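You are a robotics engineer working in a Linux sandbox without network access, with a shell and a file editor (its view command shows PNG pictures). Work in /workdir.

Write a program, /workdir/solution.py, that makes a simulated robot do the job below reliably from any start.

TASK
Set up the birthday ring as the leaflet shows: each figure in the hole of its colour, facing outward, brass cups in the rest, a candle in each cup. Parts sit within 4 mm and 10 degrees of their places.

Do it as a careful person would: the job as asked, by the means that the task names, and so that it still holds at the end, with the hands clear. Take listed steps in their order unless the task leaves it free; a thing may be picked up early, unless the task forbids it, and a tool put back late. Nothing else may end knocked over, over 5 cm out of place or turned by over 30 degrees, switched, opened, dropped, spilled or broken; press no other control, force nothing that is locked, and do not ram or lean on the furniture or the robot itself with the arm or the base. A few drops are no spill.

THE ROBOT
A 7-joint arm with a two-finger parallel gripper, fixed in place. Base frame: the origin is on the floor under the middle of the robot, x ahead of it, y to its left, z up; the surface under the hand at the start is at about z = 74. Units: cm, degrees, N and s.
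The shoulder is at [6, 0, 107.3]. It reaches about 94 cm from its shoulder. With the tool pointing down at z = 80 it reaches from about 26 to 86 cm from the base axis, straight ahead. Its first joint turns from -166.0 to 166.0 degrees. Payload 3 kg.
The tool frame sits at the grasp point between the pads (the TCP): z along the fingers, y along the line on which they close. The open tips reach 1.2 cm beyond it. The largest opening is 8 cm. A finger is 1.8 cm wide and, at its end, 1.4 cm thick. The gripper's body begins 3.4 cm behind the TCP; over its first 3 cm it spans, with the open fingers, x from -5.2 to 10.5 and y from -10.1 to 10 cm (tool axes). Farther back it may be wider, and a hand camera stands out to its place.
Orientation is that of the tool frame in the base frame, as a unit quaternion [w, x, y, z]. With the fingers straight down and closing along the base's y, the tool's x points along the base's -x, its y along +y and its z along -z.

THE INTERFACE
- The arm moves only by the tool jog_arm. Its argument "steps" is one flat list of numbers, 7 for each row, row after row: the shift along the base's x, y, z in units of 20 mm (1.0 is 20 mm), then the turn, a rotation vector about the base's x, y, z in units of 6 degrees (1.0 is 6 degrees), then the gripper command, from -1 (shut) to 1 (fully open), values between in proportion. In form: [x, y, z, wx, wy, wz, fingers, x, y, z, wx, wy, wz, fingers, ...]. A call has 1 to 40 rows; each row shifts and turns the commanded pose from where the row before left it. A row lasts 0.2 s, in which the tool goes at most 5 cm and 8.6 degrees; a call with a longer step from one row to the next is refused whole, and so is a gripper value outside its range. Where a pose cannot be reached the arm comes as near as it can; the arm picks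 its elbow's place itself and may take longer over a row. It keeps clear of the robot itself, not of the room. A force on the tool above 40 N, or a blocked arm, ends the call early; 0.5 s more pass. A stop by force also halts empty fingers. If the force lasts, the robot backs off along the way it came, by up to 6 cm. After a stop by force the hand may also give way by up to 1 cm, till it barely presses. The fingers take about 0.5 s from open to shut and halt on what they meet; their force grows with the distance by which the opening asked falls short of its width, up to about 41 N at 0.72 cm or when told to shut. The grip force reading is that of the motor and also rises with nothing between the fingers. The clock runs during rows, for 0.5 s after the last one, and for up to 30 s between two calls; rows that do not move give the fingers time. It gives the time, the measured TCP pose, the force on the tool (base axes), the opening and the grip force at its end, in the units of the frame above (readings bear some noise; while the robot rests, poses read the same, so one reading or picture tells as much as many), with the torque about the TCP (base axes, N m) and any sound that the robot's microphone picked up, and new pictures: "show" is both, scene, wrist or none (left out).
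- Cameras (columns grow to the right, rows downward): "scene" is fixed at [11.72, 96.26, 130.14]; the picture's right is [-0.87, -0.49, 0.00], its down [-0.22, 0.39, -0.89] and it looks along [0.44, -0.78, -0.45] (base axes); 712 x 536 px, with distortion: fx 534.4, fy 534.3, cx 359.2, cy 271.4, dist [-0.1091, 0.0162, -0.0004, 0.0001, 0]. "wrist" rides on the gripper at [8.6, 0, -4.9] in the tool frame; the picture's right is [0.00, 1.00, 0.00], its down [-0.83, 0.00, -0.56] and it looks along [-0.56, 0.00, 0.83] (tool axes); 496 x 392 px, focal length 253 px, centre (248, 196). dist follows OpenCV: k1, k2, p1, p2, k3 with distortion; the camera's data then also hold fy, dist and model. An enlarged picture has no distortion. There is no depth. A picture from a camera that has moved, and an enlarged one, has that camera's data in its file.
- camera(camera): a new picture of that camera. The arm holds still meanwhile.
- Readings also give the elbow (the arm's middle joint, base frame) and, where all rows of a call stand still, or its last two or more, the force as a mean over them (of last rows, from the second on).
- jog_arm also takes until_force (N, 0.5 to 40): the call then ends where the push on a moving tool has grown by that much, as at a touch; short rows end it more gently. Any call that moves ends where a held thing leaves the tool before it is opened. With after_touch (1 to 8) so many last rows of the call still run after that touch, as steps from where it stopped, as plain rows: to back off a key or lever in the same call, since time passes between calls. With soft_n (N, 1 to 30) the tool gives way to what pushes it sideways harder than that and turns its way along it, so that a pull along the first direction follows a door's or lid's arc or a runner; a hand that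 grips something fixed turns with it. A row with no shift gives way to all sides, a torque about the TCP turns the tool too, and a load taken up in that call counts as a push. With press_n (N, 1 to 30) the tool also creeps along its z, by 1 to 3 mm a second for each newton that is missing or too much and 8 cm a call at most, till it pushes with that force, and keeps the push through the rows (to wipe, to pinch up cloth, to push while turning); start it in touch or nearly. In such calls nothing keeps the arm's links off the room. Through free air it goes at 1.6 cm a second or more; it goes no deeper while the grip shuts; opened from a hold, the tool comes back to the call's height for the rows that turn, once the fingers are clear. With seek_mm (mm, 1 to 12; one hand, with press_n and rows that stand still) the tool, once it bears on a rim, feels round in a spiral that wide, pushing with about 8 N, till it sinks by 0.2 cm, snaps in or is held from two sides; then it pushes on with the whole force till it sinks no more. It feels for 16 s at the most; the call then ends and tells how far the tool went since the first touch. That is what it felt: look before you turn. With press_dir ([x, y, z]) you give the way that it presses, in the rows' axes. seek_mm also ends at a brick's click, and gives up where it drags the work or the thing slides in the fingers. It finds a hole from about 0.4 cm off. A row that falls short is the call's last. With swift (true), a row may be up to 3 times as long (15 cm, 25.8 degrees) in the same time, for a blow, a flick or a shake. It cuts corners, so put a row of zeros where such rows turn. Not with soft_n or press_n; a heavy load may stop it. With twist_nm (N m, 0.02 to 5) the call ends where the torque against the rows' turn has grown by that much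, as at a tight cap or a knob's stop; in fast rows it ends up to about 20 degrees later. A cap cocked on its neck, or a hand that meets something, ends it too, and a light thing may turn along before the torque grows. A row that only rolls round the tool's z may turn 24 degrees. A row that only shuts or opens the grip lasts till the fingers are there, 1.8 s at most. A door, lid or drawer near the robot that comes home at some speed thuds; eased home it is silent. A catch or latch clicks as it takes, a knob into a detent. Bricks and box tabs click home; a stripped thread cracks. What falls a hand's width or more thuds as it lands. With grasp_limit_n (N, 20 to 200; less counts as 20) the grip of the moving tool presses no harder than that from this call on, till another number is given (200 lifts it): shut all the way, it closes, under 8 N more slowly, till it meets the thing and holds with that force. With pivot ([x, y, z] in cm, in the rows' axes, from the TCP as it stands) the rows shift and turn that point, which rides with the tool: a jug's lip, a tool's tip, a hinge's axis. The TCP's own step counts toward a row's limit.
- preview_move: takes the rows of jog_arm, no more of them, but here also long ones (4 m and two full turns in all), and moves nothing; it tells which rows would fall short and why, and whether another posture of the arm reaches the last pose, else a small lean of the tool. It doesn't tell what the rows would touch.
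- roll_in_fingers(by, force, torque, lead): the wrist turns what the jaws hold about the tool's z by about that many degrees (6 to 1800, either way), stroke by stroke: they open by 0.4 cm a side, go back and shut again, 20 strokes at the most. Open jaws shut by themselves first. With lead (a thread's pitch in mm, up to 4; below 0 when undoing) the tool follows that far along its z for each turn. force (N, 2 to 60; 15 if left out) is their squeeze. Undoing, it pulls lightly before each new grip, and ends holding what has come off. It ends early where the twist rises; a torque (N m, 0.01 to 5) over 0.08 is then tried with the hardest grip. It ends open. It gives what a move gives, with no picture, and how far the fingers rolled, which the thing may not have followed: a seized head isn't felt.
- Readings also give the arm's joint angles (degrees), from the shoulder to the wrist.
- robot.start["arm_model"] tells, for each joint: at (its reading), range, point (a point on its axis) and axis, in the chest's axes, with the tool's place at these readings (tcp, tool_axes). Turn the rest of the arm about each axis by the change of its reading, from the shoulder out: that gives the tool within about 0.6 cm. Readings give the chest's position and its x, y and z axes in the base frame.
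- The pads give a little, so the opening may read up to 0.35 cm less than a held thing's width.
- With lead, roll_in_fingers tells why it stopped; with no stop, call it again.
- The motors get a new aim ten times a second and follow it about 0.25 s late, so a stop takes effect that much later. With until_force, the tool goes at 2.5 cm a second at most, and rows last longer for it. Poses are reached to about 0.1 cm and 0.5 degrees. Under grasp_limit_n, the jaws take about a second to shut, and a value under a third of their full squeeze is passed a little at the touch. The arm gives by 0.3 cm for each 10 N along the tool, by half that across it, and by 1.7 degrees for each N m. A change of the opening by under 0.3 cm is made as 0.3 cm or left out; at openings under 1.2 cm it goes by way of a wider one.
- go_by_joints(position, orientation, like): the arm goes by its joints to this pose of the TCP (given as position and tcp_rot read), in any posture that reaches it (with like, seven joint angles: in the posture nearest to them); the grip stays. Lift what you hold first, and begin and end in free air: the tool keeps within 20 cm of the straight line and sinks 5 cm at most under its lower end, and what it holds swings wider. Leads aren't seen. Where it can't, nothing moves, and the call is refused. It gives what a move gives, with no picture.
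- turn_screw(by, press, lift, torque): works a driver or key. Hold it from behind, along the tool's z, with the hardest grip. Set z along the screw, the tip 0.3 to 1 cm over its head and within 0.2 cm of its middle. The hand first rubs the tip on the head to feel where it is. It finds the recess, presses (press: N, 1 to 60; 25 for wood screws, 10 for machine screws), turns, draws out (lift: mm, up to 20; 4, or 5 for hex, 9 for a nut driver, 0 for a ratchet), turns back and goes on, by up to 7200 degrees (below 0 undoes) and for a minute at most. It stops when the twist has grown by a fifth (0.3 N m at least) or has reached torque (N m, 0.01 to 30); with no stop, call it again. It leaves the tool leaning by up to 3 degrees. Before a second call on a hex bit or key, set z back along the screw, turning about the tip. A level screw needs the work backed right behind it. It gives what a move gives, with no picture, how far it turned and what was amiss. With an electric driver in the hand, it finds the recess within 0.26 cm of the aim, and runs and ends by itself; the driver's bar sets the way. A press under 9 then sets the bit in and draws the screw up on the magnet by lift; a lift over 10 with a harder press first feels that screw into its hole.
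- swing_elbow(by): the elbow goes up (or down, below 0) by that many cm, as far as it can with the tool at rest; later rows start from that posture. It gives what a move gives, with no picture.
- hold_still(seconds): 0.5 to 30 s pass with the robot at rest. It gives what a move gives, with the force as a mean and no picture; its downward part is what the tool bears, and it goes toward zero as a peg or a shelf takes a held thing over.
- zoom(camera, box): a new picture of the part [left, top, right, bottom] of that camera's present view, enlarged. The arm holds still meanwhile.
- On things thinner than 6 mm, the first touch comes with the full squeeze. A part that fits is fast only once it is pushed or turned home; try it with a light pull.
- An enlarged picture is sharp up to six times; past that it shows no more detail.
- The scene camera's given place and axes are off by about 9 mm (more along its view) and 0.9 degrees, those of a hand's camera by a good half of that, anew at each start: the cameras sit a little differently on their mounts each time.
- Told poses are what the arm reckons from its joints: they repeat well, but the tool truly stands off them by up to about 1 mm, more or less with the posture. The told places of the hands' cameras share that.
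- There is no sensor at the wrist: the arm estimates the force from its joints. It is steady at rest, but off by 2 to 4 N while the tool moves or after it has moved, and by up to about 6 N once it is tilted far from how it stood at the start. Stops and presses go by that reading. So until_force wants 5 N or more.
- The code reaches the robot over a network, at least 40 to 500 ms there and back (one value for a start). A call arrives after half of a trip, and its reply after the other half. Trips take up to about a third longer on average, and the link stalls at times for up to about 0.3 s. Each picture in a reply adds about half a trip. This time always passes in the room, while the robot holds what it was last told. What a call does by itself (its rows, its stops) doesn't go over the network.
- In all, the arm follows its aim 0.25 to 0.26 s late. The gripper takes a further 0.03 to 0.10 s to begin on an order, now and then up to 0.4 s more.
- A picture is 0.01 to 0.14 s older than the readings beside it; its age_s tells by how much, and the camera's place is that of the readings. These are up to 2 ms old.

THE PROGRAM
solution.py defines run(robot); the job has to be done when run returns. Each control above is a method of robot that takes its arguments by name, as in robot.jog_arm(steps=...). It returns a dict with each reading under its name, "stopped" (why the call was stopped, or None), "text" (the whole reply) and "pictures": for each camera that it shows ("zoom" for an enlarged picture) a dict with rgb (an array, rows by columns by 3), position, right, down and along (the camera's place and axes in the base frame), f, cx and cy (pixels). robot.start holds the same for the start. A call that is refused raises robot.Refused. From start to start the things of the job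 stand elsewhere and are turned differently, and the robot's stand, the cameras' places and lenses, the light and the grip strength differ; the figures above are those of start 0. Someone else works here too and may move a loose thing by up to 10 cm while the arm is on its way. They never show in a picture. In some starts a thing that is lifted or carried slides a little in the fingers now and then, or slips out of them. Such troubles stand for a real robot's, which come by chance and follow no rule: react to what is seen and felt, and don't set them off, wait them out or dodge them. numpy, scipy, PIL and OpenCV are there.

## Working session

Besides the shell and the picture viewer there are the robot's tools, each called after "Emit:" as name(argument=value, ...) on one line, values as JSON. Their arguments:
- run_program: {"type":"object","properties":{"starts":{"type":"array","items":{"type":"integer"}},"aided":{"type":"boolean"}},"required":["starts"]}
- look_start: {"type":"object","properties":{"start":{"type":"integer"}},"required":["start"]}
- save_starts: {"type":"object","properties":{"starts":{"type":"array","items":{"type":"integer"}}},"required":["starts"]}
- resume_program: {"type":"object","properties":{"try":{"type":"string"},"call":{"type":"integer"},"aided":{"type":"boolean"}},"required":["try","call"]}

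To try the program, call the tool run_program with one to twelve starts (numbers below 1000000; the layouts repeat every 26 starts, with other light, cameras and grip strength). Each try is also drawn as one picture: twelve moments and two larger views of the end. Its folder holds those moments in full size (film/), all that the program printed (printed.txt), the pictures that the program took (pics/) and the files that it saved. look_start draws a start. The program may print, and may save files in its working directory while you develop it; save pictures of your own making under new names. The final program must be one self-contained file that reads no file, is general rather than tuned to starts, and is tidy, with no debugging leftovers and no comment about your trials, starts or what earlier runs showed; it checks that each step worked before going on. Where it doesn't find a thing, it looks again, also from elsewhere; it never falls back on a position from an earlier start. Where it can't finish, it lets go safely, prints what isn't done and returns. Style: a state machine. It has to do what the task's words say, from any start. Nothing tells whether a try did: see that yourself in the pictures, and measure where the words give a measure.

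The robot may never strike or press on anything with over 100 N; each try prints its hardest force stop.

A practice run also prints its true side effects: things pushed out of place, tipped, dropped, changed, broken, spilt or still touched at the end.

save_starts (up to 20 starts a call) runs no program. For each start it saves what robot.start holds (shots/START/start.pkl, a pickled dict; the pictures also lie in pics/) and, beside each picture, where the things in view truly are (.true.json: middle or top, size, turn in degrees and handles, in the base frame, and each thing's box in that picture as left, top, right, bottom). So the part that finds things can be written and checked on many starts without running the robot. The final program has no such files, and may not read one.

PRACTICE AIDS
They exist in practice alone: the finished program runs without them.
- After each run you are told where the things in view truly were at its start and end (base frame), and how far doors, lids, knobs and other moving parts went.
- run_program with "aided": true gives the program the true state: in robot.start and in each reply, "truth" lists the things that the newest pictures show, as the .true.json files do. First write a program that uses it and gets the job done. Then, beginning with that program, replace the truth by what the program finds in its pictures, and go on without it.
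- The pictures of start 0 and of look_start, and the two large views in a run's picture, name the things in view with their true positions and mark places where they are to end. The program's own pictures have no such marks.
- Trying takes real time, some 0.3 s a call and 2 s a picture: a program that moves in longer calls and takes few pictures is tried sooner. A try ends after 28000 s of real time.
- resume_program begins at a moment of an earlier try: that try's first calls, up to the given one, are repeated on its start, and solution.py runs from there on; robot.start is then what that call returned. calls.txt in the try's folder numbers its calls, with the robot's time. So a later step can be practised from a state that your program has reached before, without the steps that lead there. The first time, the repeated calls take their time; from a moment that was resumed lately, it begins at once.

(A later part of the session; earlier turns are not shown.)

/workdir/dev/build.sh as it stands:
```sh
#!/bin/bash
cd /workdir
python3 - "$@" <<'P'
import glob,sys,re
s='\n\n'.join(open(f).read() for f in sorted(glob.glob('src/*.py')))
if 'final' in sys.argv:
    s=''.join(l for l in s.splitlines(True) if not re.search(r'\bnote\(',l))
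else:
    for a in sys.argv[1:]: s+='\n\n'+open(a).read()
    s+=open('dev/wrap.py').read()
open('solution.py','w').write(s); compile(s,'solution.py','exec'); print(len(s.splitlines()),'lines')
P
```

```bash
cd /workdir && cat src/60_arm.py src/70_job.py
```

```text
# ---------------------------------------------------------------------------------- the arm

def aimed(target, distance, yaw, pitch):
    """The tool pose from which the camera looks at a target; at a pitch of 35 it looks straight down."""
    camera = turn(Z, yaw) @ turn(Y, pitch) @ FINGERS_DOWN @ CAMERA_IN_TOOL
    camera[:3, 3] = target - distance * camera[:3, 2]
    return camera @ inv(CAMERA_IN_TOOL)


class Arm:
    """The robot's controls, in terms of poses."""

    LEG = np.array([55, 40, 40, 50, 60, 50, 150])  # the most that a joint turns in one call

    def __init__(self, robot):
        self.robot, self.kinematics = robot, Kinematics(robot.start)
        self.mount, self.gains, self.bias = np.eye(4), np.ones(3), np.eye(4)
        self.fingers = 1.0
        self.read(robot.start)
        self.lens = View(robot.start["pictures"]["wrist"], self.mount, self.gains, self.opening)

    def read(self, reply):
        """Takes in the readings; tells whether the call ran to its end."""
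        self.told = shift(reply["position"])
        self.told[:3, :3] = Rotation.from_quat(np.roll(reply["tcp_rot"], -1)).as_matrix()
        self.joints, self.opening = np.array(reply["joint angles"], float), reply["gripper_width"]
        if reply["stopped"]: note('   stopped', reply['stopped'][:110], reply['position'], reply['contact_force'], self.opening)
        return not reply["stopped"]

    @property
    def pose(self):
        return self.told @ self.bias

    @property
    def gripping(self):
        return self.fingers == -1 and self.opening > 0.5

    def jog(self, rows, **options):
        steps = [float(value) for row in rows for value in (*row / [2, 2, 2, 6, 6, 6], self.fingers)]
        return self.read(self.robot.jog_arm(steps=steps, **options))

    def rows(self, target, origin, pace):
        """Equal rows from one pose to another, of at most pace cm."""
        change = difference(target, origin)
        count = int(np.clip(np.ceil(max(norm(change[:3]) / pace, norm(change[3:]) / 5)), 1, 30))
        return [change / count] * count

    def move(self, target, pace=1.5, **options):
        """Goes straight to a pose, through what should be free air."""
        for _ in range(2):
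            if not self.jog(self.rows(target, self.pose, pace) + [np.zeros(6)], **options):
                raise Trouble("a move was stopped")
            if norm(difference(target, self.pose)[:3]) < 0.6:
                return
        raise Trouble("a move fell short")

    def descend(self, target, pace):
        """Gets right over a pose, then sinks to it or till it meets something; returns the height left."""
        over = raised(target, self.pose[2, 3] - target[2, 3] - 0.2)
        self.jog(self.rows(over, self.pose, pace)[:8] + self.rows(target, over, pace), until_force=6)
        return self.pose[2, 3] - target[2, 3]

    def press(self, **options):
        self.jog(np.zeros((10, 6)), press_n=8, press_dir=[0, 0, -1], **options)

    def swing(self, joints, fineness=1):
        """Goes to a posture, with all joints turning evenly; in shorter legs if one is refused."""
        legs = np.linspace(self.joints, joints, int(fineness * (abs(joints - self.joints) / self.LEG).max()) + 2)[1:]
        try:
            for posture, pose in zip(legs, self.kinematics.forward(legs)[0]):
                orientation = np.roll(Rotation.from_matrix(pose[:3, :3]).as_quat(), 1)
                if not self.read(self.robot.go_by_joints(
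                        position=pose[:3, 3].tolist(), orientation=orientation.tolist(), like=posture.tolist())):
                    raise Trouble("a swing was stopped")
        except self.robot.Refused as refusal:
            if fineness > 4:
                raise NoWay("a swing was refused") from refusal
            self.swing(joints, 2.5 * fineness)

    def open(self, width):
        self.fingers = min(width, 8) / 4 - 1
        self.jog(np.zeros((3, 6)))

    def shut(self, force):
        self.fingers = -1
        self.jog(np.zeros((6, 6)), grasp_limit_n=force)

    def look(self, points=None):
        """A view enlarged to these points, or else of all that the fingers leave free."""
        self.read(self.robot.hold_still(seconds=0.5))
        lens = self.lens
        lens.pose = self.pose @ CAMERA_IN_TOOL @ self.mount
        shares = [[0.13, 0], [0.87, 0.74]] if points is None else np.clip(lens.project(points) / lens.size, 0, 1)
        low, high = np.min(shares, 0), np.max(shares, 0)
        half = np.clip(0.5 * (high - low).max(), 0.1, 0.5)
        middle = np.clip((low + high) / 2, half, 1 - half)
        box = np.round([(middle - half) * lens.size, (middle + half) * lens.size]).astype(int)
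        reply = self.robot.zoom(camera="wrist", box=box.ravel().tolist())
        view = View(reply["pictures"]["zoom"], self.mount, self.gains, self.opening)
        self.bias = inv(self.told) @ view.tool
        return view
# ---------------------------------------------------------------------------------- the job

ATTEMPTS = 16  # at one step, before it is given up
TROUBLES = 40  # in all, before the job is given up


def around(*clouds, margin):
    """Points that enclose the clouds with a margin."""
    return (np.vstack(clouds)[::5, None] + margin * np.vstack([np.eye(3), -np.eye(3)])).reshape(-1, 3)


class Job:
    """The state machine. Each state is a method that returns the next one; Trouble leads to recover."""

    def __init__(self, robot):
        self.robot, self.arm, self.world = robot, Arm(robot), None
        self.focus = None  # where things may have changed
        self.step = self.part = self.grasp = self.goal = None
        self.direct = False  # whether the goal is the part's seat, rather than a rest on the table
        self.aside = []  # parts that have been moved out of the way of the step's part
        self.counts, self.tried_grips, self.inspected = collections.Counter(), [], []

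    def run(self):
        state = self.find_ring
        while state:
            note('--', state.__name__, self.step and (self.step[0].name, self.step[1]))
            try:
                state = state()
            except (Trouble, self.robot.Refused, ValueError, cv2.error) as trouble:  # the last two: a failed fit
                print(f"{state.__name__}: {trouble}")
                note('TROUBLE', trouble)
                state = self.recover if self.count("troubles") < TROUBLES else self.finish

    # ---- helpers

    def count(self, what):
        self.counts[what] += 1
        return self.counts[what]

    def bearing(self, point):
        return heading(point - self.arm.kinematics.shoulder)

    def on_table(self, distance, bearing):
        return self.arm.kinematics.shoulder * [1, 1, 0] + distance * direction(bearing) + TABLE * Z

    def open_steps(self):
        return self.world.open_steps() if self.world else STEPS

    def steps_left(self):
        """The open steps that can be taken now and have not been given up."""
        return [(shape, hole) for shape, hole in self.open_steps()
                if self.counts[shape, hole] <= ATTEMPTS and (shape is not CANDLE or self.world.filled(CUP, hole))]

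    def travel(self, target):
        """Rises, swings over everything on the table and sinks to a tool pose."""
        arm = self.arm
        held = self.part if arm.gripping else None
        load = apply(inv(self.grasp.pose), held.shape.cloud[::3]) if held else np.empty((0, 3))
        rise, joints = Planner(arm, self.world, held).route(target, load)
        if rise > 0.3:
            arm.move(raised(arm.pose, rise))
        arm.swing(joints)
        if arm.pose[2, 3] - target[2, 3] > 0.3:
            arm.move(target, until_force=12)

    def tour(self, tools, detail=None):
        """Views from those of the tool poses that the arm can get to."""
        views = []
        for tool in tools:
            with contextlib.suppress(NoWay):
                self.travel(tool)
                views.append(self.arm.look(detail))
        return views

    def circle_round(self, point, distance, detail=None):
        """Views of a point from three sides."""
        tools = []
        for side in (-70, 0, 70):
            options = [aimed(point, distance, self.bearing(point) + side * share, pitch)
                       for share, pitch in ((1, 20), (0.7, 10), (0.5, 0), (0.35, -10))]
            tools += list(itertools.compress(options, self.arm.kinematics.solve(options)[1]))[:1]
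        return self.tour(tools, detail)

    def seat(self):
        return self.world.seat(*self.step)

    def measure_hold(self, view):
        """Updates the grasp from a view of the part in the fingers."""
        shape = self.part.shape
        score, pose = in_fingers(shape, view.tool @ inv(self.grasp.pose), view)
        note('hold', score, difference(inv(view.tool) @ pose, inv(self.grasp.pose)))
        if score < 0.45:
            raise Trouble(f"the {shape.name} cannot be made out in the fingers")
        self.part.pose, self.grasp = pose, self.grasp._replace(pose=inv(pose) @ view.tool)

    def forget_part(self):
        self.focus = self.part.middle * [1, 1, 0] + self.world.table * Z
        self.world.parts.remove(self.part)
        self.part, self.inspected = None, []

    def can_take(self, part, seat, roughness):
        """Settles on a grasp for this part, if there is one."""
        if part.shape.round and 1 < lean(part.pose) < 179:  # rolled so that its x axis is level
            part.pose = part.pose @ turn(Z, heading(part.pose[2]) - 90)
        plan = Planner(self.arm, self.world, part).pick(part, seat, self.tried_grips, roughness)
        if plan:
            self.part, (self.grasp, part.pose, self.direct) = part, plan
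            note('plan', part.shape.name, part.middle, lean(part.pose), np.array(self.grasp[2:]), 'tilt', 180 - lean(part.pose @ self.grasp.pose), 180 - lean(self.grasp.pose), self.direct)
        return bool(plan)

    def blockers(self, part, roughness):
        """The parts that keep the hand from this one: loose ones if that is enough, the tallest first."""
        arm, world = self.arm, self.world
        for movable in (world.loose(*PARTS), world.parts):
            plan = Planner(arm, world, *movable).pick(part, None, self.tried_grips, roughness)
            if plan:
                grasp, pose, _ = plan
                for other in sorted(set(movable) - {part}, key=lambda other: -other.cloud[:, 2].max()):
                    alone = Planner(arm, world, *world.besides(other))
                    if np.isinf(alone.costs((pose @ grasp.entry)[None], grasp.opening)[0]):
                        yield other

    def candidates(self):
        """The loose parts for the step: first those that have not failed, and that stand or are in the way."""
        def rank(part):
            distance = norm(part.middle - self.world.ring.middle)
            return self.counts[part] // 3, lean(part.pose) > 20 and distance > RING.OUTER + 7, distance

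        return sorted(set(self.world.loose(self.step[0])) - set(self.aside), key=rank)

    # ---- states

    def find_ring(self):
        """Looks from place to place till the ring is in sight."""
        if self.count("find ring") > 3:
            return self.finish
        first = self.bearing(self.arm.pose[:3, 3])
        for distance, bearing in itertools.product((68, 50, 85), (0, 35, -35, 70, -70, 105, -105)):
            for view in self.tour([aimed(self.on_table(distance, first + bearing), 46, first + bearing, 5)]):
                ring = spot_ring([view], TABLE + RING.THICKNESS)
                if ring is not None:
                    self.focus = ring[:3, 3]
                    return self.calibrate
        raise Trouble("the ring is not in sight")

    def calibrate(self):
        """Measures the ring, and with it the camera's mount and colour cast, from six sides."""
        bearing, distance = self.bearing(self.focus), 30 + 3 * self.counts["find ring"]
        sides = ((0, -20), (-55, -5), (-85, 20), (0, 30), (85, 20), (55, -5))
        views = self.tour([aimed(self.focus + 4 * direction(bearing + yaw), distance, bearing + yaw, pitch)
                           for yaw, pitch in sides])
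        self.arm.mount, ring = calibrate(views, self.focus[2])
        self.arm.gains, self.world = colour_gains(views, ring), World(ring)
        return self.survey

    def survey(self):
        """Looks over the whole table, from other places each time."""
        again = self.count("survey") - 1
        bearing = self.bearing(self.world.ring.middle) + (0, 7, -7)[again % 3]
        spread, pitch = (1, 0) if again % 2 == 0 else (1.3, 10)
        sights = [(80, angle, 44, 0) for angle in span(45 * spread, -45 * spread, 18)]
        sights += [(54 - pitch, angle, 40, 10) for angle in span(-48 * spread, 48 * spread, 24)]
        views = self.tour([aimed(self.on_table(reach, bearing + angle), distance, bearing + angle, tilt + pitch)
                           for reach, angle, distance, tilt in sights])
        self.world.chart(views)
        self.world.update(views)
        self.focus = None
        return self.choose if self.world.leaflet or again > 1 else self.survey

    def look_around(self):
        """Looks from three sides at the place where things may have changed."""
        self.world.update(self.circle_round(self.focus, 36))
        self.focus = None
        return self.choose

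    def seek(self):
        """Takes a close look at what may be the missing part, or else surveys the table again."""
        shape = self.step[0]
        for pose in self.world.leads[shape]:
            place = apply(pose, shape.middle)
            if all(norm(place - seen) > 3 for seen in self.inspected):
                self.inspected.append(place)
                self.world.update(self.circle_round(place, 28, around([place], margin=shape.radius + 4)))
                return self.choose
        self.counts[self.step] += 2
        return self.survey

    def choose(self):
        """Picks the next step."""
        if self.focus is not None:
            return self.look_around
        steps = self.steps_left()
        if not steps:
            return self.review
        if not (self.aside and self.step in steps):
            self.step, self.aside = steps[0], []
        self.count(self.step)
        return self.plan if self.candidates() else self.seek

    def plan(self):
        """Finds a grasp on a part for the step or, failing that, on one that is in the way."""
        parts = self.candidates()
        seat = None if self.step in self.steps_left()[1:] else self.seat()
        for roughness in (7, np.inf):
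            if any(self.can_take(part, seat, roughness) for part in parts):
                return self.approach
            if any(self.can_take(other, None, roughness) for part in parts for other in self.blockers(part, roughness)):
                self.aside.append(self.part)
                return self.approach
        self.part = parts[0]
        self.counts[self.step] += 2
        raise Trouble(f"the hand cannot get at the {self.part.shape.name}")

    def approach(self):
        """Brings the open fingers over the part and measures it from there."""
        arm, part = self.arm, self.part
        tool = part.pose @ self.grasp.entry
        self.tried_grips.append(tool)
        self.count(part)
        over = raised(tool, part.cloud[:, 2].max() + 2.8 - tool[2, 3])
        self.travel(raised(over, 1.5))
        arm.open(self.grasp.opening)
        arm.move(over, until_force=12)
        view, others = arm.look(around(part.cloud, margin=1.5)), self.world.besides(part)
        pose = remeasured(part, view, others)
        score = support(part.shape, pose, [view], others)
        note('pre', score, difference(pose, part.pose))
        if np.isnan(score) and self.count(("hidden", self.step)) > 1:  # it has just been seen from elsewhere
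            return self.grip
        if not score > 0.6:
            raise Trouble(f"the {part.shape.name} is not seen where it was")
        if part.shape is CUP:
            pose = right_way_round(pose, [view], others)
        change, part.pose = difference(pose @ self.grasp.entry, tool), pose
        return self.grip if norm(change[:3]) < 0.7 and norm(change[3:]) < 8 else self.choose

    def grip(self):
        """Sinks to the part, shuts the fingers, checks their opening and lifts it."""
        arm, part = self.arm, self.part
        tool = part.pose @ self.grasp.entry
        if arm.descend(tool, 0.45) > 0.4:
            raise Trouble(f"the hand met something on its way to the {part.shape.name}")
        note('at grip', difference(arm.pose, tool))
        hold = inv(arm.pose) @ tool @ inv(self.grasp.pose)
        arm.shut(20 if part.shape is CANDLE else 35)
        note('width', arm.opening, self.grasp.width)
        if not (-0.5 < arm.opening - self.grasp.width < 0.3 if self.grasp.firm else arm.gripping):
            arm.open(self.grasp.opening)
            raise Trouble(f"the fingers did not close squarely on the {part.shape.name}")
        hold[1, 3] = inv(self.grasp.pose)[1, 3]
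        self.grasp = self.grasp._replace(pose=inv(hold), opening=self.grasp.width + 1.4)
        self.counts["carry"] = 0
        if part not in self.aside:
            self.aside = []
        arm.move(raised(arm.pose, 3), 0.6)
        return self.carry

    def carry(self):
        """Takes the part over its seat or, where it cannot go in like this, over a rest on the table."""
        arm, part = self.arm, self.part
        if self.count("carry") > 7:
            return self.let_go
        part.pose = arm.pose @ inv(self.grasp.pose)
        planner = Planner(arm, self.world, part)
        cost, _, self.goal = planner.to_seat(part, self.seat(), [self.grasp])
        self.direct = self.direct and np.isfinite(cost) and self.counts["carry"] < 5
        if not self.direct:
            cost, _, self.goal = planner.to_rest(part, [self.grasp])
        if np.isinf(cost):
            return self.let_go
        note('goal', self.direct, self.goal[:3, 3], lean(self.goal), 180 - lean(self.goal @ self.grasp.pose))
        self.travel(raised(self.goal, 4.5) @ self.grasp.pose)
        return self.align if self.grasp.firm else self.let_go

    def align(self):
        """Measures the part in the fingers and the ring, then again from just over the goal."""
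        arm, world, part = self.arm, self.world, self.part
        on_ring = inv(world.ring.pose) @ self.goal
        wide = [arm.look()] if self.direct else []
        for attempt in range(4):
            part.pose = arm.pose @ inv(self.grasp.pose)
            view = arm.look(around(part.cloud, apply(self.goal, PEG * Z + circle(20)), margin=1))
            self.measure_hold(view)
            if self.direct:
                self.direct = world.track_ring(wide + [view] * (attempt > 0))
                if not self.direct:
                    raise Trouble("the ring is not where it was")
                self.goal = world.ring.pose @ on_ring
            over = raised(self.goal, 0.7 + PEG * self.direct)
            change = difference(over, part.pose)
            note('align', change)
            if norm(change[3:]) > 8:
                return self.carry
            if norm(change[:3]) < 0.3 and norm(change[3:]) < 1.5:
                break
            arm.move(over @ self.grasp.pose, 0.5, until_force=8)
        return self.insert if self.direct else self.put_down

    def insert(self):
        """Lowers the part into its hole, and draws it out again unless it goes all the way down."""
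        arm = self.arm
        tool = self.goal @ self.grasp.pose
        arm.descend(raised(tool, -0.4), 0.25)
        note('insert', difference(arm.pose, tool))
        for height, manner in ((0.2, {"soft_n": 3}), (PEG - 0.35, {"seek_mm": 4})):  # rubbing, then still on the rim
            if arm.gripping and arm.pose[2, 3] - tool[2, 3] > height:
                arm.press(**manner)
                note('press', manner, difference(arm.pose, tool))
        if not arm.gripping:
            raise Trouble(f"the {self.part.shape.name} left the fingers")
        if abs(arm.pose[2, 3] - tool[2, 3] + 0.15) < 0.45:
            return self.release
        arm.move(raised(arm.pose, 3), 0.6)
        return self.carry

    def put_down(self):
        """Lowers the part on to the table."""
        if self.arm.descend(raised(self.goal, -0.08) @ self.grasp.pose, 0.15) > 0.45:
            raise Trouble(f"the {self.part.shape.name} did not get down to the table")
        return self.release

    def release(self):
        """Opens the fingers a little and lifts them clear."""
        arm, part = self.arm, self.part
        arm.open(self.grasp.opening)
        part.pose = self.goal
        arm.move(raised(arm.pose, part.cloud[:, 2].max() + 3.5 - arm.pose[2, 3]), 0.8)
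        return self.check

    def check(self):
        """Makes sure that the part stands where it was let go."""
        world, part = self.world, self.part
        view, others = self.arm.look(around(part.cloud, margin=2.5)), world.besides(part)
        if self.direct:
            world.track_ring([view])
            part.pose = fit(part.shape, part.pose, [view], others, SEATED, 0.2)
        else:
            part.pose = remeasured(part, view, others)
        score = support(part.shape, part.pose, [view], others)
        note('check', score, np.array(misfit(part.shape, part.pose, self.seat())))
        if not score > 0.6:
            raise Trouble(f"the {part.shape.name} is not seen where it was let go")
        world.take_stock()
        if self.direct and part.hole is None:
            raise Trouble(f"the {part.shape.name} does not sit well")
        self.part = None
        return self.choose

    def review(self):
        """Looks at the whole ring, and takes up again what has come undone."""
        before, self.step, self.part = self.open_steps(), None, None
        if self.count("review") > 3:
            return self.finish
        self.world.update(self.circle_round(self.world.ring.middle, 36))
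        return self.finish if self.open_steps() == before else self.choose

    def let_go(self):
        """Lowers the part till it touches and opens the fingers."""
        arm = self.arm
        arm.descend(raised(arm.pose, self.world.table - arm.pose[2, 3]), 0.4)
        self.part.pose = arm.pose @ inv(self.grasp.pose)
        arm.open(arm.opening + 1.4)
        return self.recover

    def recover(self):
        """Backs off and finds out how things stand."""
        arm = self.arm
        if self.world is None:
            return self.find_ring
        self.focus = self.world.ring.middle
        if arm.fingers == -1 and self.part:
            self.part.pose = arm.pose @ inv(self.grasp.pose)
        arm.jog(arm.rows(raised(arm.pose, max(0, self.world.table + 16 - arm.pose[2, 3])), arm.pose, 0.8))
        if arm.gripping:
            return self.carry
        if self.part:
            self.forget_part()
        arm.open(8)
        return self.look_around

    def finish(self):
        """Leaves the hand empty and clear, and tells what is not done."""
        arm = self.arm
        with contextlib.suppress(self.robot.Refused):
            if arm.gripping:
                self.let_go()
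            arm.jog(arm.rows(raised(arm.pose, max(0, TABLE + 28 - arm.pose[2, 3])), arm.pose, 1.5))
        undone = [f"{shape.name} at hole {hole + 1}" for shape, hole in self.open_steps()]
        print("Not done: " + ", ".join(undone) if undone else "The ring is set up.")


def run(robot):
    Job(robot).run()
```

```bash
cd /workdir && cat src/00_head.py src/40_kin.py src/50_plan.py
```

```text
"""Sets up the birthday ring in the leaflet's order: five figures, four cups, four candles.

The hand camera is calibrated on the ring and the table is surveyed. A state machine then takes
one part at a time: it measures it, grips it, measures it again in the fingers, sets it into its
hole and checks it there. A part that cannot go straight in is first put down somewhere handier.
Lengths are in cm, angles in degrees; poses are 4 x 4 matrices in the base frame.
"""
import collections
import contextlib
import functools
import itertools

import cv2
import numpy as np
from scipy.ndimage import gaussian_filter1d
from scipy.optimize import least_squares
from scipy.spatial.transform import Rotation

X, Y, Z = np.eye(3)
inv = np.linalg.inv
norm = np.linalg.norm

TABLE = 74  # its rough height, until the ring has been measured


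class Trouble(Exception):
    """A step did not work out."""


class NoWay(Trouble):
    """The arm cannot get to a pose."""


# ---------------------------------------------------------------------------------- geometry

def turn(axis, angle):
    """The pose that turns about an axis through the origin."""
    pose = np.eye(4)
    pose[:3, :3] = cv2.Rodrigues(np.asarray(axis, float) * np.radians(angle))[0]
    return pose


def shift(offset):
    """The pose that shifts by an offset."""
    pose = np.eye(4)
    pose[:3, 3] = offset
    return pose


def frame(axes, origin):
    """The pose with these three (nearly square) axes and this origin."""
    pose = shift(origin)
    pose[:3, :3] = Rotation.from_matrix(np.array(axes).T).as_matrix()
    return pose


def apply(pose, points):
    return np.asarray(points) @ pose[:3, :3].T + pose[:3, 3]


def raised(poses, height):
    return shift(height * Z) @ poses


def nudged(pose, change):
    """The pose shifted by change[:3] and turned about its origin by change[3:], in base axes."""
    moved = turn(change[3:], 1) @ pose
    moved[:3, 3] = pose[:3, 3] + change[:3]
    return moved


def difference(pose, origin):
    """The change that nudges origin into pose."""
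    spin = Rotation.from_matrix(pose[:3, :3] @ origin[:3, :3].T).as_rotvec(degrees=True)
    return np.r_[pose[:3, 3] - origin[:3, 3], spin]


def unit(vectors):
    return vectors / (norm(vectors, axis=-1, keepdims=True) + 1e-12)


def heading(vector):
    return np.degrees(np.arctan2(vector[..., 1], vector[..., 0]))


def direction(angle):
    angle = np.radians(angle)
    return np.stack([np.cos(angle), np.sin(angle), 0 * angle], -1)


def wrapped(angle, period=360):
    return (angle + period / 2) % period - period / 2


def lean(pose):
    """How far the pose's z axis is from pointing straight up."""
    return np.degrees(np.arccos(np.clip(pose[..., 2, 2], -1, 1)))


def circle(count):
    return direction(np.arange(count) * 360 / count)


def grid(*axes):
    return np.stack(np.meshgrid(*axes, indexing="ij"), -1).reshape(-1, len(axes)).astype(float)


def span(low, high, step):
    return np.linspace(low, high, int(np.ceil(abs(high - low) / step)) + 1)


def disc(radius):
    return cv2.getStructuringElement(cv2.MORPH_ELLIPSE, (2 * round(radius) + 1,) * 2)


FINGERS_DOWN = turn(Y, 180)
CAMERA_IN_TOOL = frame([Y, [-0.8269, 0, -0.5623], [-0.5623, 0, 0.8269]], [8.6, 0, -4.94])
# ---------------------------------------------------------------------------------- kinematics

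class Kinematics:
    """The arm with its elbow up and its wrist bent one way, for many poses at once."""

    MOVING = [0, 1, 3, 4, 5, 6]

    def __init__(self, start):
        model = start["arm_model"]
        chest = frame(start["chest axes"], start["chest position"])
        self.rest = np.array(model["at"])
        self.points = apply(chest, model["point"])
        self.axes = unit(np.array(model["axis"]) @ chest[:3, :3].T)
        self.tool = chest @ frame(model["tool_axes"], model["tcp"])
        self.shoulder = self.points[0]
        self.low, self.high = (np.array(model["range"]) + [4, -4]).T
        self.low[3], self.low[5] = 31, 8  # short of a straight elbow and a straight wrist

    def forward(self, joints):
        """Tool poses, and each joint's point and axis, for rows of joint angles."""
        angles = np.radians(joints - self.rest)[..., None, None]
        pose = np.tile(np.eye(4), (len(joints), 1, 1))
        step = pose.copy()
        points, axes = np.empty((2, len(joints), 7, 3))
        for i, (point, axis) in enumerate(zip(self.points, self.axes)):
            points[:, i] = pose[:, :3, :3] @ point + pose[:, :3, 3]
            axes[:, i] = pose[:, :3, :3] @ axis
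            cross = np.cross(np.eye(3), axis)
            step[:, :3, :3] = (np.eye(3) + np.sin(angles[:, i]) * cross
                               + (1 - np.cos(angles[:, i])) * (cross @ cross))
            step[:, :3, 3] = point - step[:, :3, :3] @ point
            pose = pose @ step
        return pose @ self.tool, points, axes

    def solve(self, targets, near=None):
        """Joint angles for tool poses and which of them are reached; near continues a posture."""
        targets = np.asarray(targets)
        low, high = self.low.copy(), self.high.copy()
        low[6], high[6] = -np.inf, np.inf
        if near is None:
            joints = np.tile([0.0, 30, 0, 100, 0, 60, 0], (len(targets), 1))
            joints[:, 0] = heading(targets[:, :3, 3] - 20 * targets[:, :3, 2] - self.shoulder)
            spin = np.arctan2(-targets[:, 1, 0] - targets[:, 0, 1], targets[:, 1, 1] - targets[:, 0, 0])
            joints[:, 6] = joints[:, 0] - np.degrees(spin)
        else:
            joints = np.array(np.broadcast_to(near, (len(targets), 7)))
        busy = np.arange(len(targets))
        for _ in range(25):
            poses, points, axes = self.forward(joints[busy])
            spin = Rotation.from_matrix(targets[busy, :3, :3] @ poses[:, :3, :3].swapaxes(1, 2))
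            error = np.hstack([targets[busy, :3, 3] - poses[:, :3, 3], 20 * spin.as_rotvec()])
            slopes = np.dstack([np.cross(axes, poses[:, None, :3, 3] - points), 20 * axes])[:, self.MOVING]
            step = np.linalg.solve(slopes @ slopes.swapaxes(1, 2) + 0.3 * np.eye(6), slopes @ error[..., None])
            step = np.degrees(step[..., 0])
            joints[np.ix_(busy, self.MOVING)] += step / np.maximum(1, abs(step).max(1, keepdims=True) / 25)
            joints = np.clip(joints, low, high)
            busy = busy[norm(error, axis=1) > 0.03]
            if not len(busy):
                break
        middle = (self.low[6] + self.high[6]) / 2
        if near is None:
            joints[:, 6] = middle + wrapped(joints[:, 6] - middle)
        reached = abs(joints[:, 6] - middle) < self.high[6] - middle
        reached[busy] = False
        return joints, reached
# ---------------------------------------------------------------------------------- planning

def box_skins(boxes, step):
    """Points on the surfaces of boxes."""
    grids = [grid(*[span(a, b, step) for a, b in zip(*box)]) for box in boxes]
    return np.vstack([points[((points == points[0]) | (points == points[-1])).any(1)] for points in grids])


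def placed(poses, points):
    """The points as each of the poses places them."""
    poses = np.float32(poses)
    return np.float32(points) @ poses[:, :3, :3].swapaxes(1, 2) + poses[:, None, :3, 3]


PALM = [(-2, -10.4, -5), (2, 10.4, -3.4)]
HAND = np.vstack([
    box_skins([PALM, [(-2.6, -10.4, -7), (2.6, 10.4, -5)], [(-5.2, -1.5, -8.6), (-3.2, 1.5, -5)]], 1.2),
    box_skins([[(-3.2, -10.4, -10.3), (3.2, 10.4, -7)], [(-4.4, -4.4, -17), (4.4, 8.8, -10.3)],
               [(3, -1.3, -10.3), (9, 1.3, -6.5)]], 1.8),
    apply(CAMERA_IN_TOOL, box_skins([[(-1.5, -1.3, -2.6), (1.5, 1.3, 0.05)]], 1.0))])
PAD_MIDDLE = shift(0.3 * Z)
FACE_GRIPS = {  # where the pads may lie on a figure's faces, as (x, z)
    STAR: [(0, 4.6), (-1.3, 4.9), (1.3, 4.9)], TREE: [(0, 5.2), (-0.9, 5.4), (0.9, 5.4)],
    HEART: [(0, 4.8), (-1.6, 5.3), (1.6, 5.3)], TOADSTOOL: [(0, 5.0), (-1.5, 4.9), (1.5, 4.9)],
    NUMBER: [(0, 5.6), (-1.6, 4.5), (0.8, 6.5)]}

# Both poses give the tool in the part's frame: entry before the fingers shut, pose after it.
Grasp = collections.namedtuple("Grasp", "entry pose width opening cost firm", defaults=[True])


@functools.lru_cache(None)
def chords(shape):
    """Lines across a figure at whose ends the pads would not slide off: slope, middle, length and cost."""
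    rims = [np.array(points) for points in (shape.outline, mirrored(FOOT))]
    border = np.vstack([along_edges(rim, np.roll(rim, -1, 0), 0.04)[0] for rim in rims]) - [0, 5]
    offsets, found = span(-3.5, 3.5, 0.1), []
    for slope in range(0, 180, 10):
        axes = direction(np.array([slope, slope + 90]))[:, :2]
        along, across = axes @ border.T
        wide, narrow = (np.array([np.where(abs(across - offsets[:, None]) < half, side * along, empty).max(1)
                                  for side in (1, -1)]) for half, empty in ((1.1, -10), (0.15, -20)))
        steepness = (wide - narrow).max(0)
        best = (steepness + 0.01 * abs(offsets - 0.3)).argmin()
        if steepness[best] < 0.4 and 2 < wide[:, best].sum() < 7.1:
            x, z = np.array([(wide[0, best] - wide[1, best]) / 2, offsets[best]]) @ axes + [0, 5]
            cost = 2.5 + 5 * steepness[best] + np.hypot(x, z - 4.8) if slope else 1.5
            found.append((slope, [x, 0, z], wide[:, best].sum(), cost))
    return found


def grip_sites(shape, tilt):
    """Frames on a part with y along the closing line; each with a width, a cost and possible twists."""
    if shape is CUP:
        return [(shift((1.9 + 0.9 * abs(direction(tilt)).sum()) * Z), 1.8, 0, [0]), (shift(1.65 * Z), 3.29, 4, [0])]
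    if shape is CANDLE:
        return [(shift(z * Z), 1.2, abs(z - 6.7) / 2, [0]) for z in (6.7, 8, 4.5, 2.6, 0.9)]
    sites = [(shift([x, 0, z]), 1.19, 2 * abs(x), [0, -15, 15, -30, 30] if 30 <= tilt <= 55 else [0])
             for x, z in FACE_GRIPS[shape]]
    sites += [(shift(z * Z) @ turn(Z, 90), width, 6, [0]) for z, width in ((0.1, 1.67), (1.2, 2.49))]  # peg, collar
    for slope, middle, length, cost in chords(shape):
        if slope == 0 or 35 <= abs(tilt) <= 140:
            levelling = 7 * np.sign(tilt) * direction(slope)[1]  # a lying figure slopes down to its top
            sites.append((shift(middle) @ turn(Y, -slope) @ turn(Z, 90 + levelling), length, cost, [0]))
    return sites + [(site @ turn(Z, 180), *rest) for site, *rest in sites if shape is NUMBER]


@functools.lru_cache(None)
def grasps(shape):
    """The ways to hold a part; the hand tilts about the line on which the fingers close."""
    found = []
    for tilt in (*range(-180, -60, 10), *range(-60, 100, 5), *range(100, 180, 10)):
        asides = (0, 0.3, 0.55, 0.75) if 25 <= abs(tilt) <= 155 else (0,)
        for (site, width, cost, twists), aside in itertools.product(grip_sites(shape, tilt), asides):
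            hand = shift(np.sign(tilt) * aside * X) @ turn(Y, tilt) @ FINGERS_DOWN @ inv(PAD_MIDDLE)
            cloud = apply(inv(site @ hand), shape.cloud)[:, None]
            solid = np.vstack([finger_boxes(width + 0.2), [PALM + 0.5 * Z]])
            if not ((cloud > solid[:, 0]) & (cloud < solid[:, 1])).all(2).any():
                ways = [(twist, 2.6, abs(twist) / 8) for twist in twists[:1 if aside else None]] + [(0, 1.2, 2)]
                found += [Grasp(site @ turn(Z, twist) @ hand, site @ hand, width, min(8, round(2 * (width + play)) / 2),
                                cost + aside + extra) for twist, play, extra in ways]
    return found


def pinches(part, roughness):
    """Grasps across a part as it lies, which serve only to move it elsewhere; none costs more than roughness."""
    found, cloud = [], part.cloud
    for along, up, yaw, tilt in grid([0, -0.25, 0.25], [0, 0.5, 1, 1.5], range(0, 360, 15), [0, -20, 20, -40, 40]):
        spot = part.middle + along * part.shape.height * part.pose[:3, 2] + up * Z
        tool = shift(spot) @ turn(Z, yaw) @ turn(Y, tilt) @ FINGERS_DOWN @ inv(PAD_MIDDLE)
        x, y, z = apply(inv(tool), cloud).T
        between, pinched = (abs(x) < 1.5) & (z < 1.4), (abs(x) < 0.6) & (z < 0.7)
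        if pinched.any() and np.ptp(y[between]) < 6.8 and z.min() > -2.8:
            width = np.ptp(y[between])
            pose = inv(part.pose) @ tool @ shift((y[between].min() + width / 2) * Y)
            cost = 3 * width - 2.5 * np.ptp(y[pinched]) + 2 * up + 4 * abs(along)
            found.append(Grasp(pose, pose, width, round(2 * (width + 1.2)) / 2, cost, firm=False))
    return [pinch for pinch in found if pinch.cost < roughness]


def symmetries(shape):
    """The turns that leave a part looking the same."""
    return np.array([turn(Z, yaw) for yaw in range(0, 360, 15 if shape.round else 360 if shape is NUMBER else 180)])


class Planner:
    """Judges poses and paths of the hand against a height map of the things on the table."""

    CELL, REACH = 0.25, 120

    def __init__(self, arm, world, *left_out):
        self.arm, self.world = arm, world
        heights = np.full([round(2 * self.REACH / self.CELL) + 1] * 2, world.table if world else TABLE, np.float32)
        for thing in world.besides(*left_out) if world else ():
            cloud = thing.cloud
            np.maximum.at(heights, self.cells(cloud), cloud[:, 2] + 0.5 * (thing.shape in (*PARTS, LEAFLET)))
        self.maps = {gap: cv2.dilate(heights, disc(gap / self.CELL)) for gap in (0.25, 0.5, 1, 2, 6)}

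    def cells(self, points):
        index = (np.clip(points[..., :2] + self.REACH, 0, 2 * self.REACH) / self.CELL).astype(np.int32)
        return index[..., 0], index[..., 1]

    def headroom(self, points, gap):
        """How high each set of points is over all that lies within a gap to its side."""
        return (points[..., 2] - self.maps[gap][self.cells(points)]).min(-1)

    def arm_headroom(self, joints):
        tools, points, axes = self.arm.kinematics.forward(joints)
        wrist, side = points[:, 5], 7 * axes[:, 5]
        balls = [tools[:, :3, 3] - 21 * tools[:, :3, 2], wrist + side, wrist - side, (2 * wrist + points[:, 3]) / 3]
        return self.headroom(np.stack(balls, 1), 6) - 6

    def costs(self, tools, opening):
        """How awkward it is to come straight down to each tool pose; inf where it cannot be done."""
        costs = np.full(len(tools), np.inf)
        tilt, roll = 180 - lean(tools), abs(tools[:, 2, 1])
        index = np.flatnonzero((tilt < 86) & (roll < 0.6))
        fingers = placed(tools[index], box_skins(finger_boxes(opening), 0.6))
        free = self.headroom(fingers, 0.25) > 0.12
        index, fingers = index[free], fingers[free]
        if not len(index):
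            return costs
        hand = placed(tools[index], HAND)
        joints, reached = self.arm.kinematics.solve(tools[index])
        above, reached_above = self.arm.kinematics.solve(raised(tools[index], 12), joints)
        possible = (reached & reached_above & (abs(above - joints).max(1) < 50) & (above[:, 3] < 164)
                    & (self.headroom(hand, 0.5) > 0.5) & (self.arm_headroom(joints) > 0.5))
        cost = tilt[index] / 25 + 6 * roll[index] + abs(joints - self.arm.joints)[:, [4, 6]].sum(1) / 300
        cost += sum(fine * (self.headroom(fingers, gap) < 0.12) for gap, fine in ((0.5, 2), (1, 0.7), (2, 0.2)))
        cost += sum(fine * (self.headroom(hand, gap) < room) for gap, room, fine in ((1, 0.8, 2.5), (2, 1.3, 0.6)))
        eyes, tips = placed(tools[index], [CAMERA_IN_TOOL[:3, 3], 1.5 * Z]).swapaxes(0, 1)
        cost += 2.5 * (self.headroom(np.linspace(eyes + 3 * Z, tips, 16, axis=1)[:, :-2], 0.5) < 0)
        cost += np.maximum(0, 48 - joints[:, 3]) / 6 + np.maximum(0, 22 - np.minimum(joints, above)[:, 5]) / 5
        costs[index] = np.where(possible, cost, np.inf)
        return costs

    def easiest(self, poses, tools, holds):
        """For each grasp, the lowest cost among these poses of the part, and that pose."""
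        costs = np.empty((len(holds), len(poses)))
        openings = np.array([hold.opening for hold in holds])
        for opening in set(openings):
            batch = poses @ np.array(tools)[openings == opening, None]
            costs[openings == opening] = self.costs(batch.reshape(-1, 4, 4), opening).reshape(len(batch), -1)
        return costs.min(1), poses[costs.argmin(1)]

    def rests(self, part, turned):
        """Sets of poses in which a part could be put down on the bare table, the best first."""
        spots = self.world.spots + self.world.table * Z
        spots = spots[self.headroom(spots[:, None] + 2 * circle(6), 6) > -0.1]
        reach = norm((spots - self.arm.kinematics.shoulder)[:, :2], axis=1)
        bother = abs(reach - 58) + norm(spots - part.middle, axis=1) / 3
        for thing in self.world.besides(part):
            bother += np.maximum(0, 14 + thing.shape.radius / 2 - norm(spots - thing.middle, axis=1))
        for orientation in resting_turns(part.shape) * turned + [shift(-part.pose[:3, 3]) @ part.pose]:
            stance = settled(part.shape, orientation, 0)
            rolls = [np.eye(4)] if abs(stance[2, 2]) > 0.999 else symmetries(part.shape)[::6 if part.shape.round else 1]
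            for spot in spots[bother.argsort()[:10]]:
                poses = np.array([shift(spot) @ turn(Z, yaw) @ stance for yaw in range(0, 360, 20)])
                if 5 < lean(stance) < 175:  # only so that it can be stood up from there
                    hand = turn(Z, heading(-stance[:3, 2])) @ shift(1.8 * Z) @ turn(Y, -22) @ FINGERS_DOWN
                    poses = poses[self.costs(poses @ inv(stance) @ hand, 7) < 3]
                if len(poses):
                    yield (poses[:, None] @ rolls).reshape(-1, 4, 4)

    def delivery(self, goals, holds, costs=0):
        """The cheapest way to one of a part's goal poses: its whole cost, the grasp's number and the goal."""
        more, poses = self.easiest(goals, [hold.pose for hold in holds], holds)
        best = (costs + more).argmin()
        return (costs + more)[best], best, poses[best]

    def to_seat(self, part, seat, holds, costs=0):
        return self.delivery(seat @ symmetries(part.shape), holds, costs)

    def to_rest(self, part, holds, costs=0):
        options = (self.delivery(goals, holds, costs) for goals in self.rests(part, holds[0].firm))
        options = itertools.islice((option for option in options if np.isfinite(option[0])), 3)
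        return min(options, key=lambda option: option[0] + lean(option[2]), default=(np.inf, 0, None))

    def pick(self, part, seat, tried, roughness):
        """How to take a part, avoiding tool poses tried before, or None if there is no way.

        Gives the grasp, the part's pose as the grasp counts it, and whether it leads to the seat.
        """
        return (self.pick_among(grasps(part.shape), part, symmetries(part.shape), seat, tried)
                or self.pick_among(pinches(part, roughness), part, np.eye(4)[None], None, tried))

    def pick_among(self, every, part, turns, seat, tried):
        if not every:
            return None
        own = np.array([hold.cost for hold in every])
        costs, poses = self.easiest(part.pose @ turns, [hold.entry for hold in every], every)
        index = np.flatnonzero(np.isfinite(costs))
        if not len(index):
            return None
        holds, poses, costs = [every[i] for i in index], poses[index], (costs + own)[index]
        for tool in tried:
            costs += 2 * (abs(poses @ [hold.entry for hold in holds] - tool) < [0.2, 0.2, 0.2, 0.8]).all((1, 2))
        cost, best, detour = np.inf, 0, 0
        if seat is not None:
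            cost, best, _ = self.to_seat(part, seat, holds, costs)
            if cost > costs.min() + 3:
                detour = 4 + self.to_seat(part, seat, every, own)[0]
        direct = cost <= costs.min() + max(3, detour)
        if not direct:
            rest_cost, rest_best, _ = self.to_rest(part, holds, costs)
            direct = cost <= rest_cost + detour
            cost, best = (cost, best) if direct else (rest_cost, rest_best)
        return (holds[best], poses[best], direct) if np.isfinite(cost) else None

    def route(self, target, load):
        """The lowest clear way to a tool pose: how far to rise first, and the joints to swing to."""
        arm, solve = self.arm, self.arm.kinematics.solve
        joints, reached = solve([target])
        points = np.vstack([HAND, box_skins(finger_boxes(arm.opening), 1), load])
        for level in np.arange(min(arm.pose[2, 3], target[2, 3]), TABLE + 50, 1.5) if reached[0] else ():
            rise = max(0, level - arm.pose[2, 3])
            first = solve([raised(arm.pose, rise)], arm.joints)[0][0] if rise else arm.joints
            last, reached = solve([raised(target, max(0, level - target[2, 3]))], joints)
            path = np.linspace(first, last[0], int(abs(last - first).max()) + 2)
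            if (reached[0] and self.arm_headroom(path).min() > 2
                    and self.headroom(placed(arm.kinematics.forward(path)[0], points), 2).min() > 2.2):
                return rise, last[0]
        raise NoWay("there is no clear way")
```

```bash
cd /workdir && cp solution.py final_019.py && cp -r src src_019 && dev/build.sh
```

```text
1762 lines
```

Emit:
run_program(starts=[260044,26038,104043,5231])

```text
start 260044: the program ran to its end; ended at 894 s after 454 calls; force stops 0; side effects: none; picture: runs/020_start260044/film.png
truly, at the start (base frame, cm): birthday ring middle [66.6, 19.6, 75.0], turned 6.0 degrees; wooden number middle [43.6, 41.4, 77.9], turned -81.0 degrees; wooden tree middle [46.1, 50.0, 77.9], turned 57.0 degrees; wooden toadstool middle [59.7, 67.6, 77.2], turned 34.0 degrees; wooden heart middle [65.1, 65.1, 75.0], turned 155.0 degrees; wooden star middle [80.2, 44.0, 77.5], turned 119.0 degrees; brass cup middle [44.9, 6.9, 75.6], turned -19.0 degrees; beeswax candle middle [69.3, 0.7, 79.0], turned -90.0 degrees; brass cup middle [75.1, -9.7, 75.6], turned -91.0 degrees; beeswax candle middle [69.3, -5.1, 79.0], turned -90.0 degrees; brass cup middle [76.0, 2.6, 75.6], turned -91.0 degrees; beeswax candle middle [69.3, -10.9, 79.0], turned -90.0 degrees; brass cup middle [78.1, -21.4, 75.6], turned 139.0 degrees; beeswax candle middle [69.3, -16.7, 79.0], turned -90.0 degrees; figure block middle [65.5, 47.0, 75.0], turned -90.0 degrees
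truly, at the end (base frame, cm): birthday ring middle [66.6, 19.6, 75.0], turned 6.0 degrees; wooden number middle [67.1, 9.6, 78.5], turned 6.0 degrees; wooden tree middle [69.1, 29.3, 78.5], turned -14.0 degrees; wooden toadstool middle [76.5, 18.8, 77.8], turned -94.0 degrees; wooden heart middle [57.0, 16.9, 77.9], turned -75.0 degrees; wooden star middle [62.3, 28.7, 78.1], turned -153.0 degrees; brass cup middle [74.7, 25.4, 76.2], turned -89.0 degrees; beeswax candle middle [73.8, 12.6, 80.8], turned -74.0 degrees; brass cup middle [57.5, 23.7, 76.2], turned 5.0 degrees; beeswax candle middle [74.8, 25.5, 80.8], turned -69.0 degrees; brass cup middle [73.8, 12.6, 76.2], turned 62.0 degrees; beeswax candle middle [57.5, 23.7, 80.8], turned -54.0 degrees; brass cup middle [61.0, 11.4, 76.2], turned -106.0 degrees; beeswax candle middle [61.0, 11.4, 80.8], turned -64.0 degrees; candle block middle [65.5, -8.0, 75.0], turned -90.0 degrees; leaflet middle [97.0, 28.3, 87.3], turned -91.0 degrees
approach: the cup is not seen where it was
The ring is set up.

start 26038: the program ran to its end; ended at 681 s after 443 calls; force stops 0; side effects: none; picture: runs/020_start26038/film.png
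truly, at the start (base frame, cm): birthday ring middle [66.7, 19.3, 75.0], turned -95.0 degrees; wooden number middle [71.0, 48.7, 74.9], turned -89.0 degrees; wooden tree middle [73.8, 58.1, 77.9], turned -142.0 degrees; wooden toadstool middle [74.0, 41.0, 77.2], turned -33.0 degrees; wooden heart middle [43.3, 25.8, 77.3], turned -174.0 degrees; wooden star middle [66.0, 62.2, 77.5], turned 68.0 degrees; brass cup middle [49.1, -12.6, 75.6], turned 174.0 degrees; beeswax candle middle [64.2, -1.5, 79.0], turned -90.0 degrees; brass cup middle [74.6, 1.7, 75.6], turned 158.0 degrees; beeswax candle middle [64.3, -7.3, 79.0], turned -90.0 degrees; brass cup middle [49.3, -5.1, 75.6], turned 97.0 degrees; beeswax candle middle [64.3, -13.1, 79.0], turned -90.0 degrees; brass cup middle [79.7, -5.7, 75.6], turned 26.0 degrees; beeswax candle middle [64.3, -18.9, 79.0], turned -90.0 degrees; candle block middle [60.5, -10.2, 75.0], turned -90.0 degrees
truly, at the end (base frame, cm): birthday ring middle [66.7, 19.3, 75.0], turned -95.0 degrees; wooden number middle [56.8, 20.6, 78.5], turned -95.0 degrees; wooden tree middle [75.7, 15.0, 78.5], turned -116.0 degrees; wooden toadstool middle [64.0, 9.6, 77.8], turned 165.0 degrees; wooden heart middle [65.9, 29.3, 77.9], turned -175.0 degrees; wooden star middle [76.4, 21.8, 78.1], turned -75.0 degrees; brass cup middle [59.7, 26.4, 76.2], turned -98.0 degrees; beeswax candle middle [58.4, 13.6, 80.8], turned -70.0 degrees; brass cup middle [58.5, 13.6, 76.2], turned 173.0 degrees; beeswax candle middle [70.8, 10.1, 80.8], turned -80.0 degrees; brass cup middle [72.5, 27.4, 76.2], turned 77.0 degrees; beeswax candle middle [72.5, 27.3, 80.8], turned -49.0 degrees; brass cup middle [70.8, 10.1, 76.2], turned 101.0 degrees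; beeswax candle middle [59.7, 26.4, 80.8], turned -44.0 degrees; leaflet middle [92.2, 23.3, 87.3], turned -91.0 degrees; candle block middle [60.5, -10.2, 75.0], turned -90.0 degrees
carry: a swing was stopped
The ring is set up.

start 104043: the program ran to its end; ended at 692 s after 412 calls; force stops 0; side effects: none; picture: runs/020_start104043/film.png
truly, at the start (base frame, cm): birthday ring middle [56.5, 4.4, 75.0], turned -94.0 degrees; wooden number middle [77.2, 29.6, 77.9], turned 123.0 degrees; wooden tree middle [62.8, 48.0, 77.9], turned 73.0 degrees; wooden toadstool middle [74.8, 18.0, 77.2], turned 96.0 degrees; wooden heart middle [49.2, 35.7, 75.0], turned -97.0 degrees; wooden star middle [40.3, 25.3, 77.5], turned 144.0 degrees; brass cup middle [79.2, -40.3, 75.6], turned -63.0 degrees; beeswax candle middle [63.9, -13.0, 79.0], turned -89.0 degrees; brass cup middle [75.9, -0.3, 75.6], turned -170.0 degrees; beeswax candle middle [64.0, -18.8, 79.0], turned -89.0 degrees; brass cup middle [72.4, -22.1, 75.6], turned 29.0 degrees; beeswax candle middle [64.2, -24.6, 79.0], turned -89.0 degrees; brass cup middle [45.3, -30.5, 75.6], turned -131.0 degrees; beeswax candle middle [64.3, -30.4, 79.0], turned -89.0 degrees; figure block middle [60.8, 31.0, 75.0], turned -96.0 degrees
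truly, at the end (base frame, cm): birthday ring middle [56.5, 4.4, 75.0], turned -94.0 degrees; wooden number middle [46.5, 5.6, 78.5], turned -94.0 degrees; wooden tree middle [65.7, 0.4, 78.5], turned 66.0 degrees; wooden toadstool middle [54.2, -5.3, 77.8], turned 166.0 degrees; wooden heart middle [55.4, 14.3, 77.9], turned -174.0 degrees; wooden star middle [66.1, 7.2, 78.1], turned 106.0 degrees; brass cup middle [49.3, 11.3, 76.2], turned 134.0 degrees; beeswax candle middle [48.4, -1.5, 80.8], turned -83.0 degrees; brass cup middle [48.4, -1.4, 76.2], turned 152.0 degrees; beeswax candle middle [60.9, -4.5, 80.8], turned -77.0 degrees; brass cup middle [60.9, -4.5, 76.2], turned -84.0 degrees; beeswax candle middle [62.2, 12.8, 80.8], turned -47.0 degrees; brass cup middle [62.1, 12.8, 76.2], turned -13.0 degrees; beeswax candle middle [49.3, 11.3, 80.8], turned -55.0 degrees; candle block middle [60.3, -21.8, 75.0], turned -89.0 degrees; leaflet middle [90.9, 4.8, 87.3], turned -90.0 degrees
approach: the cup is not seen where it was
The ring is set up.

start 5231: the program ran to its end; ended at 703 s after 397 calls; force stops 0; side effects: none; picture: runs/020_start5231/film.png
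truly, at the start (base frame, cm): birthday ring middle [62.7, 19.2, 75.0], turned 86.0 degrees; wooden number middle [72.1, 40.1, 77.9], turned 89.0 degrees; wooden tree middle [43.9, 36.2, 77.9], turned -103.0 degrees; wooden toadstool middle [74.7, 54.2, 77.2], turned -36.0 degrees; wooden heart middle [73.1, 45.6, 77.3], turned 179.0 degrees; wooden star middle [65.8, 65.0, 77.5], turned 66.0 degrees; brass cup middle [44.7, 2.9, 75.6], turned 173.0 degrees; beeswax candle middle [64.4, 0.7, 79.0], turned -90.0 degrees; brass cup middle [59.7, -25.0, 75.6], turned -40.0 degrees; beeswax candle middle [64.4, -5.1, 79.0], turned -90.0 degrees; brass cup middle [75.1, -2.6, 75.6], turned -66.0 degrees; beeswax candle middle [64.4, -10.9, 79.0], turned -90.0 degrees; brass cup middle [74.7, -16.2, 75.6], turned 43.0 degrees; beeswax candle middle [64.4, -16.7, 79.0], turned -90.0 degrees; candle block middle [60.6, -8.0, 75.0], turned -90.0 degrees
truly, at the end (base frame, cm): birthday ring middle [62.7, 19.2, 75.0], turned 86.0 degrees; wooden number middle [72.7, 18.0, 78.5], turned 86.0 degrees; wooden tree middle [53.6, 23.2, 78.5], turned -114.0 degrees; wooden toadstool middle [65.1, 28.8, 77.8], turned -14.0 degrees; wooden heart middle [63.7, 9.2, 77.9], turned 6.0 degrees; wooden star middle [53.1, 16.4, 78.1], turned 106.0 degrees; brass cup middle [70.8, 25.0, 76.2], turned -92.0 degrees; beeswax candle middle [70.8, 25.0, 80.8], turned -69.0 degrees; brass cup middle [69.9, 12.2, 76.2], turned 67.0 degrees; beeswax candle middle [58.2, 28.1, 80.8], turned -64.0 degrees; brass cup middle [58.3, 28.1, 76.2], turned -26.0 degrees; beeswax candle middle [57.2, 10.9, 80.8], turned -64.0 degrees; brass cup middle [57.2, 10.9, 76.2], turned 55.0 degrees; beeswax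 candle middle [70.0, 12.2, 80.8], turned -58.0 degrees; leaflet middle [92.5, 27.6, 87.3], turned -96.0 degrees; candle block middle [60.6, -8.0, 75.0], turned -90.0 degrees
The ring is set up.
```

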